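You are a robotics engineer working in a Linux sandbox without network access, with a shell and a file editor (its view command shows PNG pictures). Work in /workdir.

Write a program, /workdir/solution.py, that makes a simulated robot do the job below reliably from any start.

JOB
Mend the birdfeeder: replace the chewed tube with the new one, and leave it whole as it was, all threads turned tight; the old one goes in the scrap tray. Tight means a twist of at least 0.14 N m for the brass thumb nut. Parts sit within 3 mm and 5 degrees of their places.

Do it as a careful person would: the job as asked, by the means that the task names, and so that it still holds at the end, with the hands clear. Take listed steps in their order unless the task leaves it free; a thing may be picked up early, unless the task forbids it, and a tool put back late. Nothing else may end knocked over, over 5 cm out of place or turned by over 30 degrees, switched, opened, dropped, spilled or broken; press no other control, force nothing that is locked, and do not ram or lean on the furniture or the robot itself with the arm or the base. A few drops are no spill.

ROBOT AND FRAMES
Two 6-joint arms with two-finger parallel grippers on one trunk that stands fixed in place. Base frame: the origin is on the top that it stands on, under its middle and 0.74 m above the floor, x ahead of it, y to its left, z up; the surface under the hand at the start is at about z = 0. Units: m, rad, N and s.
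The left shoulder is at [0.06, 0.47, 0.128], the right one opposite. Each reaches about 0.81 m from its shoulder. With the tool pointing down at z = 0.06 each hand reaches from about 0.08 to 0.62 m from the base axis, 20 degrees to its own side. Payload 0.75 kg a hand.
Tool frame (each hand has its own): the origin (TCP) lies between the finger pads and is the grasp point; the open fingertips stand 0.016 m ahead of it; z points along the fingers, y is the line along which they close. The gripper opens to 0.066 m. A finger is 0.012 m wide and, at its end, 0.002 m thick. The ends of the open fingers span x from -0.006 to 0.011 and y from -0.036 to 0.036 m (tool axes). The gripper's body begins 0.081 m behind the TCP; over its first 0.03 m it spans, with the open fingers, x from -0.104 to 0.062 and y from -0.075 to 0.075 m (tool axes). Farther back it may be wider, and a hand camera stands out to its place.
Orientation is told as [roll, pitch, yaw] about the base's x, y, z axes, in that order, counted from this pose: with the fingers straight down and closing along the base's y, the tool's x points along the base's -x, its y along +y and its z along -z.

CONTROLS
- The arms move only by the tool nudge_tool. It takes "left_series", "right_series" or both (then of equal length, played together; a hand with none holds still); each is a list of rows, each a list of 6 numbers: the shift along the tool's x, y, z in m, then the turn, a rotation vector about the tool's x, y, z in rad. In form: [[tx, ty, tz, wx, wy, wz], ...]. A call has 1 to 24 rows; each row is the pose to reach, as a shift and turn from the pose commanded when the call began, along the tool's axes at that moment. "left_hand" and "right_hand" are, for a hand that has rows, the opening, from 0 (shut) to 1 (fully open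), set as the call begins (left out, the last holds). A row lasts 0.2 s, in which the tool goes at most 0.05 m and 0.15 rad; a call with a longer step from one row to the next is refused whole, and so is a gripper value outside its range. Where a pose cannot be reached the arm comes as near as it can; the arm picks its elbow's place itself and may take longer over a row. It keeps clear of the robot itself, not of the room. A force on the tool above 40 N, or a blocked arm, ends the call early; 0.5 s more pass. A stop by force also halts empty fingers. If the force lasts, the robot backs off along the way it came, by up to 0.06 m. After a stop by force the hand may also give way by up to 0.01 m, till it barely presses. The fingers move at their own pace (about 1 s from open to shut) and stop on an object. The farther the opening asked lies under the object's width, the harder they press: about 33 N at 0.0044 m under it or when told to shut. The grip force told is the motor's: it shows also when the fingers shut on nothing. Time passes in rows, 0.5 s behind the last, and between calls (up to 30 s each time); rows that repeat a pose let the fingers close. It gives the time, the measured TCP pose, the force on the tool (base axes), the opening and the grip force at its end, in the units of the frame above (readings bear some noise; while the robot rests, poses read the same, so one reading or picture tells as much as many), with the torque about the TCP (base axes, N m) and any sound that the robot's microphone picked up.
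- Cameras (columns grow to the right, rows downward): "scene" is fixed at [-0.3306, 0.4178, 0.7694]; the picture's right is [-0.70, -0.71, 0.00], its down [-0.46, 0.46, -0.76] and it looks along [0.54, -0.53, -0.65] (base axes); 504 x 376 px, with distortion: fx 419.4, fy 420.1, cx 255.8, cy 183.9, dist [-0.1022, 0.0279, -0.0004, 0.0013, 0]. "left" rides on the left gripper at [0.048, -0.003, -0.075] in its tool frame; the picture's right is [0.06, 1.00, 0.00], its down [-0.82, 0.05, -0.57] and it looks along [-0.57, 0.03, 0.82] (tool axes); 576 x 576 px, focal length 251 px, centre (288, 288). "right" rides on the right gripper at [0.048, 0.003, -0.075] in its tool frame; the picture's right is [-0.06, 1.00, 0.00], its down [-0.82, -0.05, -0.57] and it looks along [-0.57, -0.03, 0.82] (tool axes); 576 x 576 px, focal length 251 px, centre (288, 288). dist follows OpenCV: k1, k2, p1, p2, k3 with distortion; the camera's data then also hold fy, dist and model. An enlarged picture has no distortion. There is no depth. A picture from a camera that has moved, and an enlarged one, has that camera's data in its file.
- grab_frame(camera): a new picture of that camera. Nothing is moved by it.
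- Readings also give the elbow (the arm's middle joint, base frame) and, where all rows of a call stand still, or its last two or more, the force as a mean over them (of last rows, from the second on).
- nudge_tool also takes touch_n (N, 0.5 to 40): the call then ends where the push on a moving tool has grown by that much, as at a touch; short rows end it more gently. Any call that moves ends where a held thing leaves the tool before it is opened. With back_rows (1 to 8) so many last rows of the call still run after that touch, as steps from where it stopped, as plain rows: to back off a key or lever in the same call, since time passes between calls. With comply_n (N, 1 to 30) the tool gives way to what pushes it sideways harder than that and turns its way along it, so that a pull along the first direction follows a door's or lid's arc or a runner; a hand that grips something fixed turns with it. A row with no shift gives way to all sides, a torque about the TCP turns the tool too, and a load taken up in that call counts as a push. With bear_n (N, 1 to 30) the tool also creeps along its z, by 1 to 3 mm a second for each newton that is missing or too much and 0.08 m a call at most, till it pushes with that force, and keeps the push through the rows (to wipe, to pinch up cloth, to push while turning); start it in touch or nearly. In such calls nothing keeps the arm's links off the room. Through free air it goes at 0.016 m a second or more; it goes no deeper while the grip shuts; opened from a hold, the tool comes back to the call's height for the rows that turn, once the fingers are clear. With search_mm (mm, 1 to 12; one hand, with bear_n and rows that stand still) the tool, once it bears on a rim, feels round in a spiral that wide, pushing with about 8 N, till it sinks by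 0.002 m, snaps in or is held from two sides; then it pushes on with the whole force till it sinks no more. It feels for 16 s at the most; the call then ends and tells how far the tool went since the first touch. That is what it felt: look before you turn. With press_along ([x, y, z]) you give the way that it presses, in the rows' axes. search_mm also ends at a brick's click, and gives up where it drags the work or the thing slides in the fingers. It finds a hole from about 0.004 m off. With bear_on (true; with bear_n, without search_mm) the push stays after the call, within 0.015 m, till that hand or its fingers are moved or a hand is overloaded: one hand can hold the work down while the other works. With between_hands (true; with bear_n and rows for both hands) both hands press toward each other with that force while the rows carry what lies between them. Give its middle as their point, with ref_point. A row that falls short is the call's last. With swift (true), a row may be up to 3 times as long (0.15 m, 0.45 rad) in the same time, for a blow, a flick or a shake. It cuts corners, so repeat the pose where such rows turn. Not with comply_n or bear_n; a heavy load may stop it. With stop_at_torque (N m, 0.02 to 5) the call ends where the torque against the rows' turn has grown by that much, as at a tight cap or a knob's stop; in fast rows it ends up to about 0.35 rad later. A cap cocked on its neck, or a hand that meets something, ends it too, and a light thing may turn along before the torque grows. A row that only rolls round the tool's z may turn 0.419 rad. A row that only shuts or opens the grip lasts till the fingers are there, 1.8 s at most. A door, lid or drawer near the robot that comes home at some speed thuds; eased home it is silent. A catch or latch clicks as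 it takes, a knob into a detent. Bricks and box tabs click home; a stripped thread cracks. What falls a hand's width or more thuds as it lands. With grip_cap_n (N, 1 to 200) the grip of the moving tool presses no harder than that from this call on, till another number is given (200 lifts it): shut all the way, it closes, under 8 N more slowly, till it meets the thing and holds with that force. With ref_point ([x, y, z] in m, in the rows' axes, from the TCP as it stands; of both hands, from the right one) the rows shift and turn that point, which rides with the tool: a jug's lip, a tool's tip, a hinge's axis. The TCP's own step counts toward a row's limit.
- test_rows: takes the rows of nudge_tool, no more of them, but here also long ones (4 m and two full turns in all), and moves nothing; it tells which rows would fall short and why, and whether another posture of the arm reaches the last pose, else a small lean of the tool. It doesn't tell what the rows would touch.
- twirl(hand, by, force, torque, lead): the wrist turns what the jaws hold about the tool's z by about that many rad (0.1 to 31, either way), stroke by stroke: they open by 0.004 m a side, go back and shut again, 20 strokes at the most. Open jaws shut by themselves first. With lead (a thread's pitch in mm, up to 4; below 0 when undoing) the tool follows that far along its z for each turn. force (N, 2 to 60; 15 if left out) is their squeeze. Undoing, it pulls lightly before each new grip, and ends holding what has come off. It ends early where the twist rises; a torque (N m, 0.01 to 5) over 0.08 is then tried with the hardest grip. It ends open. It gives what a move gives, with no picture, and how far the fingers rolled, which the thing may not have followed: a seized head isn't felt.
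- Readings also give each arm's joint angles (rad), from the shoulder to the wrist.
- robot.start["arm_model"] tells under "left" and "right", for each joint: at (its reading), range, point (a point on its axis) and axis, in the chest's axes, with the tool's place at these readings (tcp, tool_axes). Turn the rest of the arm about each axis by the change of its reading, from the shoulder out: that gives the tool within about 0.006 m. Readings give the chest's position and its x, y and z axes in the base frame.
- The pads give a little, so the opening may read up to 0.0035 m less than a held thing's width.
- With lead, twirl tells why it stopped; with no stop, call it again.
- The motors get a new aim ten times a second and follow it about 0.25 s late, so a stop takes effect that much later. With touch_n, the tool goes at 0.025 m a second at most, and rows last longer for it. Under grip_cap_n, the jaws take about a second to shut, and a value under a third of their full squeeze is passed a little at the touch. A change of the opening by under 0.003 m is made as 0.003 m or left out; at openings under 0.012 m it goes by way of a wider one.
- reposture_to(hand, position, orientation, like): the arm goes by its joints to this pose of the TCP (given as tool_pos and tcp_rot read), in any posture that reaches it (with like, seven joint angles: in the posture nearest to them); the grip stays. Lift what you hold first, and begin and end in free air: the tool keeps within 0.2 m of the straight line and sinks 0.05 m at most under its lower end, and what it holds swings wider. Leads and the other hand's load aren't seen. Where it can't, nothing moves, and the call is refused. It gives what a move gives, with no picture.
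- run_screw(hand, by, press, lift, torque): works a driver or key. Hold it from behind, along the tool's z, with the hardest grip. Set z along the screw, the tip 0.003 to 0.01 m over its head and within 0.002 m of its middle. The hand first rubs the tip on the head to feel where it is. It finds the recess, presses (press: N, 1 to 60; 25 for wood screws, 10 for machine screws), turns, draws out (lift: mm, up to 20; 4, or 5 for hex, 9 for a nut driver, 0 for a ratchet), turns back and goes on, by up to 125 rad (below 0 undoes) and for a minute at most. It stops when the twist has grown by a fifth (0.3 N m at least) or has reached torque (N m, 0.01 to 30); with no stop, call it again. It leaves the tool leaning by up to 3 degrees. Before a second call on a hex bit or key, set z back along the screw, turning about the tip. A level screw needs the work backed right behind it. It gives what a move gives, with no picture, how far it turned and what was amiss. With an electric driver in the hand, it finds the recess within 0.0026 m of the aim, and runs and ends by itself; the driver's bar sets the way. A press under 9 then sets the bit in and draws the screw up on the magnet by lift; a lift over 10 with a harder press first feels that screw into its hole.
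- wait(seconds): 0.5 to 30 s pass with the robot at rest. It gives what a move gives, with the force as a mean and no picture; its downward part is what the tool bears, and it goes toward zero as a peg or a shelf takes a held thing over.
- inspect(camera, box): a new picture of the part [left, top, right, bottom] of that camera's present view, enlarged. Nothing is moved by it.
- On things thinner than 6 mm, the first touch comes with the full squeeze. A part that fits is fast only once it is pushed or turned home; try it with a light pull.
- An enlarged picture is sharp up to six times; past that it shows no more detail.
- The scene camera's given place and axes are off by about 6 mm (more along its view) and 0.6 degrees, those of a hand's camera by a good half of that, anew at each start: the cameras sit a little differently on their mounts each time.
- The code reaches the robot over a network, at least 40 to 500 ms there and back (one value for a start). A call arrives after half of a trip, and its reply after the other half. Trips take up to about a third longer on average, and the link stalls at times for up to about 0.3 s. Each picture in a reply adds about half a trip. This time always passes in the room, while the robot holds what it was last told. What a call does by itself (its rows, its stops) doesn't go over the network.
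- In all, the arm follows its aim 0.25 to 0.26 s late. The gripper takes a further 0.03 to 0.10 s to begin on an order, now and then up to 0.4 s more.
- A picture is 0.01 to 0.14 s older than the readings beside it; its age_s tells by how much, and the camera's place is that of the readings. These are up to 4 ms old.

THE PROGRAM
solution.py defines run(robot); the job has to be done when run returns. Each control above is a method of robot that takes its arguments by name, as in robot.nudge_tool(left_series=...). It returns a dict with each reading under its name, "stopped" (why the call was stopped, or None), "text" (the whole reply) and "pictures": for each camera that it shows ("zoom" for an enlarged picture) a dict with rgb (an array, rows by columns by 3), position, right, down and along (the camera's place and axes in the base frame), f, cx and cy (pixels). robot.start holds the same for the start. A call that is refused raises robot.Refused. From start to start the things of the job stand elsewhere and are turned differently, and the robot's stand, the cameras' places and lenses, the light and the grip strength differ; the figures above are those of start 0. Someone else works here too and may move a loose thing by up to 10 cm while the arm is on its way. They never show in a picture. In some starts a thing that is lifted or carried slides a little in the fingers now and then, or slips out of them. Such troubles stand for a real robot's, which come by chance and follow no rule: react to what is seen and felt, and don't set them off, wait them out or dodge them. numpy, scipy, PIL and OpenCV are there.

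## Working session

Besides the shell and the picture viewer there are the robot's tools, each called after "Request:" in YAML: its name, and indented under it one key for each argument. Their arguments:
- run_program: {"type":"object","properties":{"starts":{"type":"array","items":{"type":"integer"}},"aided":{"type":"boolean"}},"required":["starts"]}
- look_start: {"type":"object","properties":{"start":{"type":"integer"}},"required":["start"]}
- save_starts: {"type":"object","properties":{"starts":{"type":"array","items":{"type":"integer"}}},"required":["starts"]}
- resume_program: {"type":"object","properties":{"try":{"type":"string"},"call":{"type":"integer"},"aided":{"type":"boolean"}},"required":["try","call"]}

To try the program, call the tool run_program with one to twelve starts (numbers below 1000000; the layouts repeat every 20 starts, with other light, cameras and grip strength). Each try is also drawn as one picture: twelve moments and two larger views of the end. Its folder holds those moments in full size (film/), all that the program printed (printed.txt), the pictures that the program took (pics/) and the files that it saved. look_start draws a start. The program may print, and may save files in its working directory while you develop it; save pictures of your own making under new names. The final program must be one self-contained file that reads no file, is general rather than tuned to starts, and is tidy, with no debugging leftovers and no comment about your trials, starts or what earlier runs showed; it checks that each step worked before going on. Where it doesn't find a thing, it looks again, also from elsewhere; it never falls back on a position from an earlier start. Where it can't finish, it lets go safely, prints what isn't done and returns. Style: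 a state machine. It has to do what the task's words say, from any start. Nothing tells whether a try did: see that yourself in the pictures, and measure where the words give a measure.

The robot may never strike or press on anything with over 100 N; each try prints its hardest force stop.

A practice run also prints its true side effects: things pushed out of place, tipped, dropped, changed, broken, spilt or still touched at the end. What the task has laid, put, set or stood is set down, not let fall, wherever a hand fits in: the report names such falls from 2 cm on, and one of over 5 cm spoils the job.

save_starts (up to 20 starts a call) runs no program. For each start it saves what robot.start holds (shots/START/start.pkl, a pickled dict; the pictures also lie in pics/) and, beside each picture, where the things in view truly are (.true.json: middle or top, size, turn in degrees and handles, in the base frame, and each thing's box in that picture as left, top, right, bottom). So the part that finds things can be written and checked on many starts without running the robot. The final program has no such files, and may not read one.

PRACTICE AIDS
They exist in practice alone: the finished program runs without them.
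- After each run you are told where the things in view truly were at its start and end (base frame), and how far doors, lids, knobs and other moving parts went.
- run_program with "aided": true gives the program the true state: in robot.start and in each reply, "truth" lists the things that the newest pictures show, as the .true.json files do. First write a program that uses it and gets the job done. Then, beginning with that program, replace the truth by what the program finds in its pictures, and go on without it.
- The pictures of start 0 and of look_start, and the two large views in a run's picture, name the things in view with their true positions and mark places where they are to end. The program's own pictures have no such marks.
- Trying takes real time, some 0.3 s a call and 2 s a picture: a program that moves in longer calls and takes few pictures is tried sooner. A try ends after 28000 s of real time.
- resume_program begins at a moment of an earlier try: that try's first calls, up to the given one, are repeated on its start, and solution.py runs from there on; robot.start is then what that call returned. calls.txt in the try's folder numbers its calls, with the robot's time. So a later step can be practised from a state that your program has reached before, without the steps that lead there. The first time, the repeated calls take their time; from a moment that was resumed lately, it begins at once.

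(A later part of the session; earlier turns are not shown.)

Request:
run_program:
  starts: [9010,9111,9212,9313,9414,9515,9616,9717,9818,9919]

```text
start 9010: the program ran to its end; ended at 808 s after 453 calls; force stops 0; side effects: none; picture: runs/047_start9010/film.png
truly, at the start (base frame, m): new tube middle [0.109, 0.312, 0.06], turned 175.0 degrees; feeder roof middle [0.15, 0.03, 0.142], turned -90.0 degrees; brass thumb nut middle [0.15, 0.03, 0.184], turned -90.0 degrees; chewed tube middle [0.15, 0.03, 0.066], turned -90.0 degrees; scrap top [0.15, -0.24, 0.004], turned -90.0 degrees; feeder leaflet middle [0.429, 0.024, 0.133], turned -80.0 degrees; feeder dish middle [0.15, 0.03, 0.086], turned -90.0 degrees; bird seed carton middle [0.53, 0.4, 0.095], turned -78.0 degrees; scrap tray middle [0.15, -0.24, 0.02], turned -90.0 degrees
truly, at the end (base frame, m): new tube middle [0.151, 0.029, 0.066], turned 89.0 degrees; feeder roof middle [0.151, 0.029, 0.142], turned -99.0 degrees; brass thumb nut middle [0.151, 0.029, 0.184], turned 157.0 degrees; chewed tube middle [0.152, -0.237, 0.064], turned -119.0 degrees; scrap top [0.15, -0.24, 0.004], turned -90.0 degrees; bird seed carton middle [0.53, 0.4, 0.095], turned -78.0 degrees; scrap tray middle [0.15, -0.24, 0.02], turned -90.0 degrees
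LIFT: the left hand was stopped: stopped in row 10 (left hand): the held thing left the tool; the commanded pose is now the measured one
The thumb nut took a twist of 0.26 N m.
The feeder is mended.

start 9111: the program ran to its end; ended at 700 s after 401 calls; force stops 0; side effects: none; picture: runs/047_start9111/film.png
truly, at the start (base frame, m): new tube middle [0.072, 0.181, 0.06], turned -18.0 degrees; feeder roof middle [0.15, 0.03, 0.142], turned -90.0 degrees; brass thumb nut middle [0.15, 0.03, 0.184], turned -90.0 degrees; chewed tube middle [0.15, 0.03, 0.066], turned -90.0 degrees; scrap top [0.15, -0.24, 0.004], turned -90.0 degrees; feeder leaflet middle [0.395, -0.1, 0.133], turned -92.0 degrees; feeder dish middle [0.15, 0.03, 0.086], turned -90.0 degrees; scrap tray middle [0.15, -0.24, 0.02], turned -90.0 degrees; bird seed carton middle [0.53, 0.4, 0.095], turned -78.0 degrees
truly, at the end (base frame, m): new tube middle [0.153, 0.027, 0.066], turned 85.0 degrees; feeder roof middle [0.153, 0.027, 0.142], turned -83.0 degrees; brass thumb nut middle [0.153, 0.027, 0.184], turned 146.0 degrees; chewed tube middle [0.152, -0.238, 0.064], turned -91.0 degrees; scrap top [0.15, -0.24, 0.004], turned -90.0 degrees; bird seed carton middle [0.53, 0.4, 0.095], turned -78.0 degrees; scrap tray middle [0.15, -0.24, 0.02], turned -90.0 degrees; feeder leaflet middle [0.395, -0.1, 0.133], turned -92.0 degrees
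The thumb nut took a twist of 0.26 N m.
The feeder is mended.

start 9212: the program ran to its end; ended at 721 s after 426 calls; force stops 0; side effects: none; picture: runs/047_start9212/film.png
truly, at the start (base frame, m): new tube middle [0.153, 0.238, 0.06], turned -163.0 degrees; feeder roof middle [0.15, 0.03, 0.142], turned -90.0 degrees; brass thumb nut middle [0.15, 0.03, 0.184], turned -90.0 degrees; chewed tube middle [0.15, 0.03, 0.066], turned -90.0 degrees; bird seed carton middle [0.53, 0.4, 0.095], turned -78.0 degrees; feeder dish middle [0.15, 0.03, 0.086], turned -90.0 degrees; feeder leaflet middle [0.41, -0.088, 0.133], turned -79.0 degrees; scrap tray middle [0.15, -0.24, 0.02], turned -90.0 degrees
truly, at the end (base frame, m): new tube middle [0.153, 0.028, 0.066], turned 89.0 degrees; feeder roof middle [0.153, 0.029, 0.142], turned -114.0 degrees; brass thumb nut middle [0.153, 0.029, 0.184], turned 146.0 degrees; chewed tube middle [0.15, -0.236, 0.064], turned -120.0 degrees; scrap top [0.15, -0.24, 0.004], turned -90.0 degrees; bird seed carton middle [0.53, 0.4, 0.095], turned -78.0 degrees; scrap tray middle [0.15, -0.24, 0.02], turned -90.0 degrees; feeder leaflet middle [0.41, -0.088, 0.133], turned -79.0 degrees
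LIFT: the left hand was stopped: stopped in row 6 (left hand): the held thing left the tool; the commanded pose is now the measured one
The thumb nut took a twist of 0.30 N m.
The feeder is mended.

start 9313: the program ran to its end; ended at 732 s after 423 calls; force stops 0; side effects: none; picture: runs/047_start9313/film.png
truly, at the start (base frame, m): new tube middle [0.16, 0.242, 0.06], turned -53.0 degrees; feeder roof middle [0.15, 0.03, 0.142], turned -90.0 degrees; brass thumb nut middle [0.15, 0.03, 0.184], turned -90.0 degrees; chewed tube middle [0.15, 0.03, 0.066], turned -90.0 degrees; scrap top [0.15, -0.24, 0.004], turned -90.0 degrees; feeder leaflet middle [0.423, -0.095, 0.133], turned -102.0 degrees; feeder dish middle [0.15, 0.03, 0.086], turned -90.0 degrees; scrap tray middle [0.15, -0.24, 0.02], turned -90.0 degrees; bird seed carton middle [0.53, 0.4, 0.095], turned -78.0 degrees
truly, at the end (base frame, m): new tube middle [0.152, 0.031, 0.066], turned -91.0 degrees; feeder roof middle [0.151, 0.031, 0.142], turned -99.0 degrees; brass thumb nut middle [0.151, 0.031, 0.184], turned 148.0 degrees; chewed tube middle [0.152, -0.236, 0.064], turned -120.0 degrees; scrap top [0.15, -0.24, 0.004], turned -90.0 degrees; bird seed carton middle [0.53, 0.4, 0.095], turned -78.0 degrees; scrap tray middle [0.15, -0.24, 0.02], turned -90.0 degrees; feeder leaflet middle [0.423, -0.095, 0.133], turned -102.0 degrees
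The thumb nut took a twist of 0.26 N m.
The feeder is mended.

start 9414: the program ran to its end; ended at 812 s after 425 calls; force stops 0; side effects: none; picture: runs/047_start9414/film.png
truly, at the start (base frame, m): new tube middle [0.11, 0.213, 0.06], turned 55.0 degrees; feeder roof middle [0.15, 0.03, 0.142], turned -90.0 degrees; brass thumb nut middle [0.15, 0.03, 0.184], turned -90.0 degrees; chewed tube middle [0.15, 0.03, 0.066], turned -90.0 degrees; scrap top [0.15, -0.24, 0.004], turned -90.0 degrees; feeder leaflet middle [0.385, -0.09, 0.133], turned -85.0 degrees; feeder dish middle [0.15, 0.03, 0.086], turned -90.0 degrees; scrap tray middle [0.15, -0.24, 0.02], turned -90.0 degrees; bird seed carton middle [0.53, 0.4, 0.095], turned -78.0 degrees
truly, at the end (base frame, m): new tube middle [0.155, 0.028, 0.066], turned 83.0 degrees; feeder roof middle [0.155, 0.027, 0.142], turned -103.0 degrees; brass thumb nut middle [0.155, 0.028, 0.184], turned 132.0 degrees; chewed tube middle [0.15, -0.236, 0.064], turned -134.0 degrees; scrap top [0.15, -0.24, 0.004], turned -90.0 degrees; bird seed carton middle [0.53, 0.4, 0.095], turned -78.0 degrees; scrap tray middle [0.15, -0.24, 0.02], turned -90.0 degrees; feeder leaflet middle [0.385, -0.09, 0.133], turned -85.0 degrees
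REACH: the roof is not where it was
The thumb nut took a twist of 0.29 N m.
The feeder is mended.

start 9515: the program ran to its end; ended at 704 s after 402 calls; force stops 0; side effects: none; picture: runs/047_start9515/film.png
truly, at the start (base frame, m): new tube middle [0.073, 0.232, 0.06], turned 100.0 degrees; feeder roof middle [0.15, 0.03, 0.142], turned -90.0 degrees; brass thumb nut middle [0.15, 0.03, 0.184], turned -90.0 degrees; chewed tube middle [0.15, 0.03, 0.066], turned -90.0 degrees; scrap top [0.15, -0.24, 0.004], turned -90.0 degrees; feeder leaflet middle [0.446, 0.086, 0.133], turned -86.0 degrees; feeder dish middle [0.15, 0.03, 0.086], turned -90.0 degrees; scrap tray middle [0.15, -0.24, 0.02], turned -90.0 degrees; bird seed carton middle [0.53, 0.4, 0.095], turned -78.0 degrees
truly, at the end (base frame, m): new tube middle [0.153, 0.029, 0.066], turned 87.0 degrees; feeder roof middle [0.153, 0.03, 0.142], turned -101.0 degrees; brass thumb nut middle [0.153, 0.029, 0.184], turned 147.0 degrees; chewed tube middle [0.151, -0.238, 0.064], turned -136.0 degrees; scrap top [0.15, -0.24, 0.004], turned -90.0 degrees; bird seed carton middle [0.53, 0.4, 0.095], turned -78.0 degrees; scrap tray middle [0.15, -0.24, 0.02], turned -90.0 degrees; feeder leaflet middle [0.446, 0.086, 0.133], turned -86.0 degrees
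The thumb nut took a twist of 0.26 N m.
The feeder is mended.

start 9616: the program ran to its end; ended at 636 s after 398 calls; force stops 0; side effects: none; picture: runs/047_start9616/film.png
truly, at the start (base frame, m): new tube middle [0.176, 0.176, 0.06], turned 156.0 degrees; feeder roof middle [0.15, 0.03, 0.142], turned -90.0 degrees; brass thumb nut middle [0.15, 0.03, 0.184], turned -90.0 degrees; chewed tube middle [0.15, 0.03, 0.066], turned -90.0 degrees; scrap top [0.15, -0.24, 0.004], turned -90.0 degrees; feeder leaflet middle [0.445, -0.071, 0.133], turned -95.0 degrees; feeder dish middle [0.15, 0.03, 0.086], turned -90.0 degrees; scrap tray middle [0.15, -0.24, 0.02], turned -90.0 degrees; bird seed carton middle [0.53, 0.4, 0.095], turned -78.0 degrees
truly, at the end (base frame, m): new tube middle [0.151, 0.028, 0.066], turned 90.0 degrees; feeder roof middle [0.151, 0.029, 0.142], turned -97.0 degrees; brass thumb nut middle [0.151, 0.029, 0.184], turned 137.0 degrees; chewed tube middle [0.151, -0.235, 0.064], turned -135.0 degrees; scrap top [0.15, -0.24, 0.004], turned -90.0 degrees; bird seed carton middle [0.53, 0.4, 0.095], turned -78.0 degrees; scrap tray middle [0.15, -0.24, 0.02], turned -90.0 degrees; feeder leaflet middle [0.445, -0.071, 0.133], turned -95.0 degrees
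The thumb nut took a twist of 0.25 N m.
The feeder is mended.

start 9717: the program ran to its end; ended at 631 s after 399 calls; force stops 0; side effects: none; picture: runs/047_start9717/film.png
truly, at the start (base frame, m): new tube middle [0.087, 0.207, 0.06], turned 41.0 degrees; feeder roof middle [0.15, 0.03, 0.142], turned -90.0 degrees; brass thumb nut middle [0.15, 0.03, 0.184], turned -90.0 degrees; chewed tube middle [0.15, 0.03, 0.066], turned -90.0 degrees; scrap top [0.15, -0.24, 0.004], turned -90.0 degrees; feeder leaflet middle [0.429, 0.047, 0.133], turned -82.0 degrees; feeder dish middle [0.15, 0.03, 0.086], turned -90.0 degrees; scrap tray middle [0.15, -0.24, 0.02], turned -90.0 degrees; bird seed carton middle [0.53, 0.4, 0.095], turned -78.0 degrees
truly, at the end (base frame, m): new tube middle [0.152, 0.023, 0.066], turned 86.0 degrees; feeder roof middle [0.152, 0.023, 0.142], turned -105.0 degrees; brass thumb nut middle [0.152, 0.022, 0.184], turned 143.0 degrees; chewed tube middle [0.152, -0.237, 0.064], turned -151.0 degrees; scrap top [0.15, -0.24, 0.004], turned -90.0 degrees; bird seed carton middle [0.53, 0.4, 0.095], turned -78.0 degrees; scrap tray middle [0.15, -0.24, 0.02], turned -90.0 degrees
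The thumb nut took a twist of 0.27 N m.
The feeder is mended.

start 9818: the program ran to its end; ended at 826 s after 436 calls; force stops 0; side effects: none; picture: runs/047_start9818/film.png
truly, at the start (base frame, m): new tube middle [0.064, 0.228, 0.06], turned 61.0 degrees; feeder roof middle [0.15, 0.03, 0.142], turned -90.0 degrees; brass thumb nut middle [0.15, 0.03, 0.184], turned -90.0 degrees; chewed tube middle [0.15, 0.03, 0.066], turned -90.0 degrees; scrap top [0.15, -0.24, 0.004], turned -90.0 degrees; feeder leaflet middle [0.388, -0.02, 0.133], turned -99.0 degrees; feeder dish middle [0.15, 0.03, 0.086], turned -90.0 degrees; bird seed carton middle [0.53, 0.4, 0.095], turned -78.0 degrees; scrap tray middle [0.15, -0.24, 0.02], turned -90.0 degrees
truly, at the end (base frame, m): new tube middle [0.153, 0.026, 0.066], turned 84.0 degrees; feeder roof middle [0.153, 0.025, 0.142], turned -104.0 degrees; brass thumb nut middle [0.153, 0.026, 0.184], turned 143.0 degrees; chewed tube middle [0.152, -0.237, 0.064], turned -135.0 degrees; scrap top [0.15, -0.24, 0.004], turned -90.0 degrees; bird seed carton middle [0.53, 0.4, 0.095], turned -78.0 degrees; scrap tray middle [0.15, -0.24, 0.02], turned -90.0 degrees
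LIFT: the right hand was stopped: stopped in row 10 (right hand): the held thing left the tool; the commanded pose is now the measured one
The thumb nut took a twist of 0.26 N m.
The feeder is mended.

start 9919: the program ran to its end; ended at 676 s after 415 calls; force stops 0; side effects: none; picture: runs/047_start9919/film.png
truly, at the start (base frame, m): new tube middle [0.274, -0.235, 0.06], turned 134.0 degrees; feeder roof middle [0.15, -0.03, 0.142], turned 90.0 degrees; brass thumb nut middle [0.15, -0.03, 0.184], turned 90.0 degrees; chewed tube middle [0.15, -0.03, 0.066], turned 90.0 degrees; scrap top [0.15, 0.24, 0.004], turned 90.0 degrees; feeder dish middle [0.15, -0.03, 0.086], turned 90.0 degrees; scrap tray middle [0.15, 0.24, 0.02], turned 90.0 degrees
truly, at the end (base frame, m): new tube middle [0.153, -0.032, 0.066], turned 87.0 degrees; feeder roof middle [0.152, -0.032, 0.142], turned 35.0 degrees; brass thumb nut middle [0.152, -0.033, 0.184], turned -55.0 degrees; chewed tube middle [0.151, 0.238, 0.064], turned 135.0 degrees; scrap tray middle [0.15, 0.24, 0.02], turned 90.0 degrees
REACH: the roof is not where it was
The thumb nut took a twist of 0.28 N m.
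The feeder is mended.
```

View /workdir/runs/047_start9818/film.png

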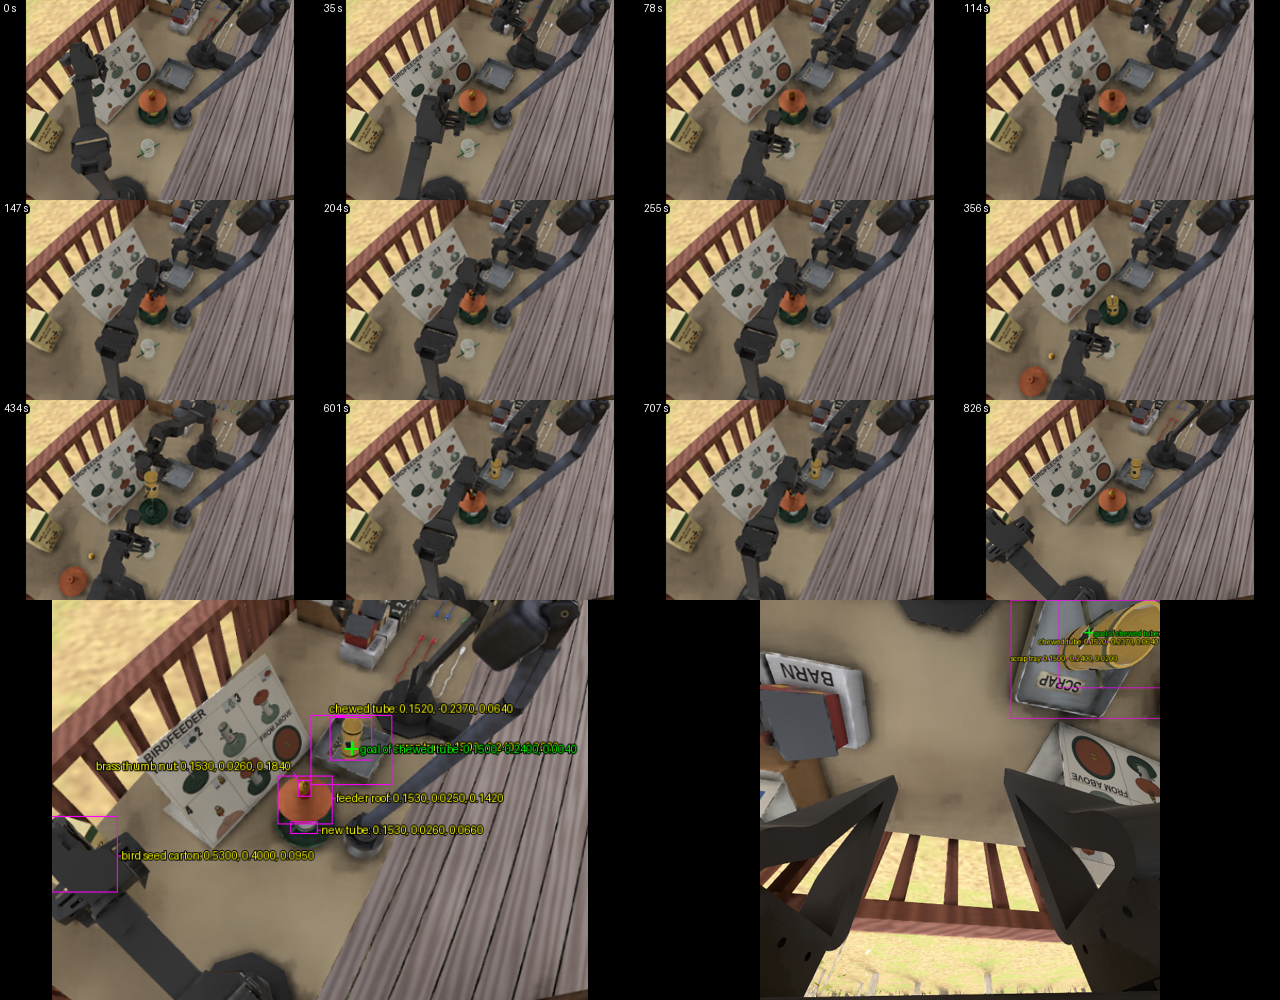

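```bash
cd /workdir; cmp solution.py dev/final_v5.py && cmp solution.py runs/047_start9919/solution.py && cmp solution.py runs/046_start8000/solution.py && echo "solution.py is the file that was tried"; head -24 solution.py
```

```text
solution.py is the file that was tried
"""Mend the birdfeeder: swap its chewed tube for the new one.

The thumb nut is undone and parked with the roof, the chewed tube goes into the scrap tray, the new tube is
seated with its perches where the old ones were, the roof goes back on and the nut is screwed down tight.

Everything is found in the pictures, by fitting models of the things' edges. The same fits correct the
readings of the arms and the places of the cameras. The job itself is the state machine in the class Job.
"""

import collections
import copy
import enum
import itertools

import cv2
import numpy as np
from numpy.linalg import inv, norm
from scipy.spatial import KDTree
from scipy.spatial.transform import Rotation

MM = 0.001
DEG = np.pi / 180
UP = np.array([0.0, 0.0, 1.0])
WIDE_OPEN = 0.066
```

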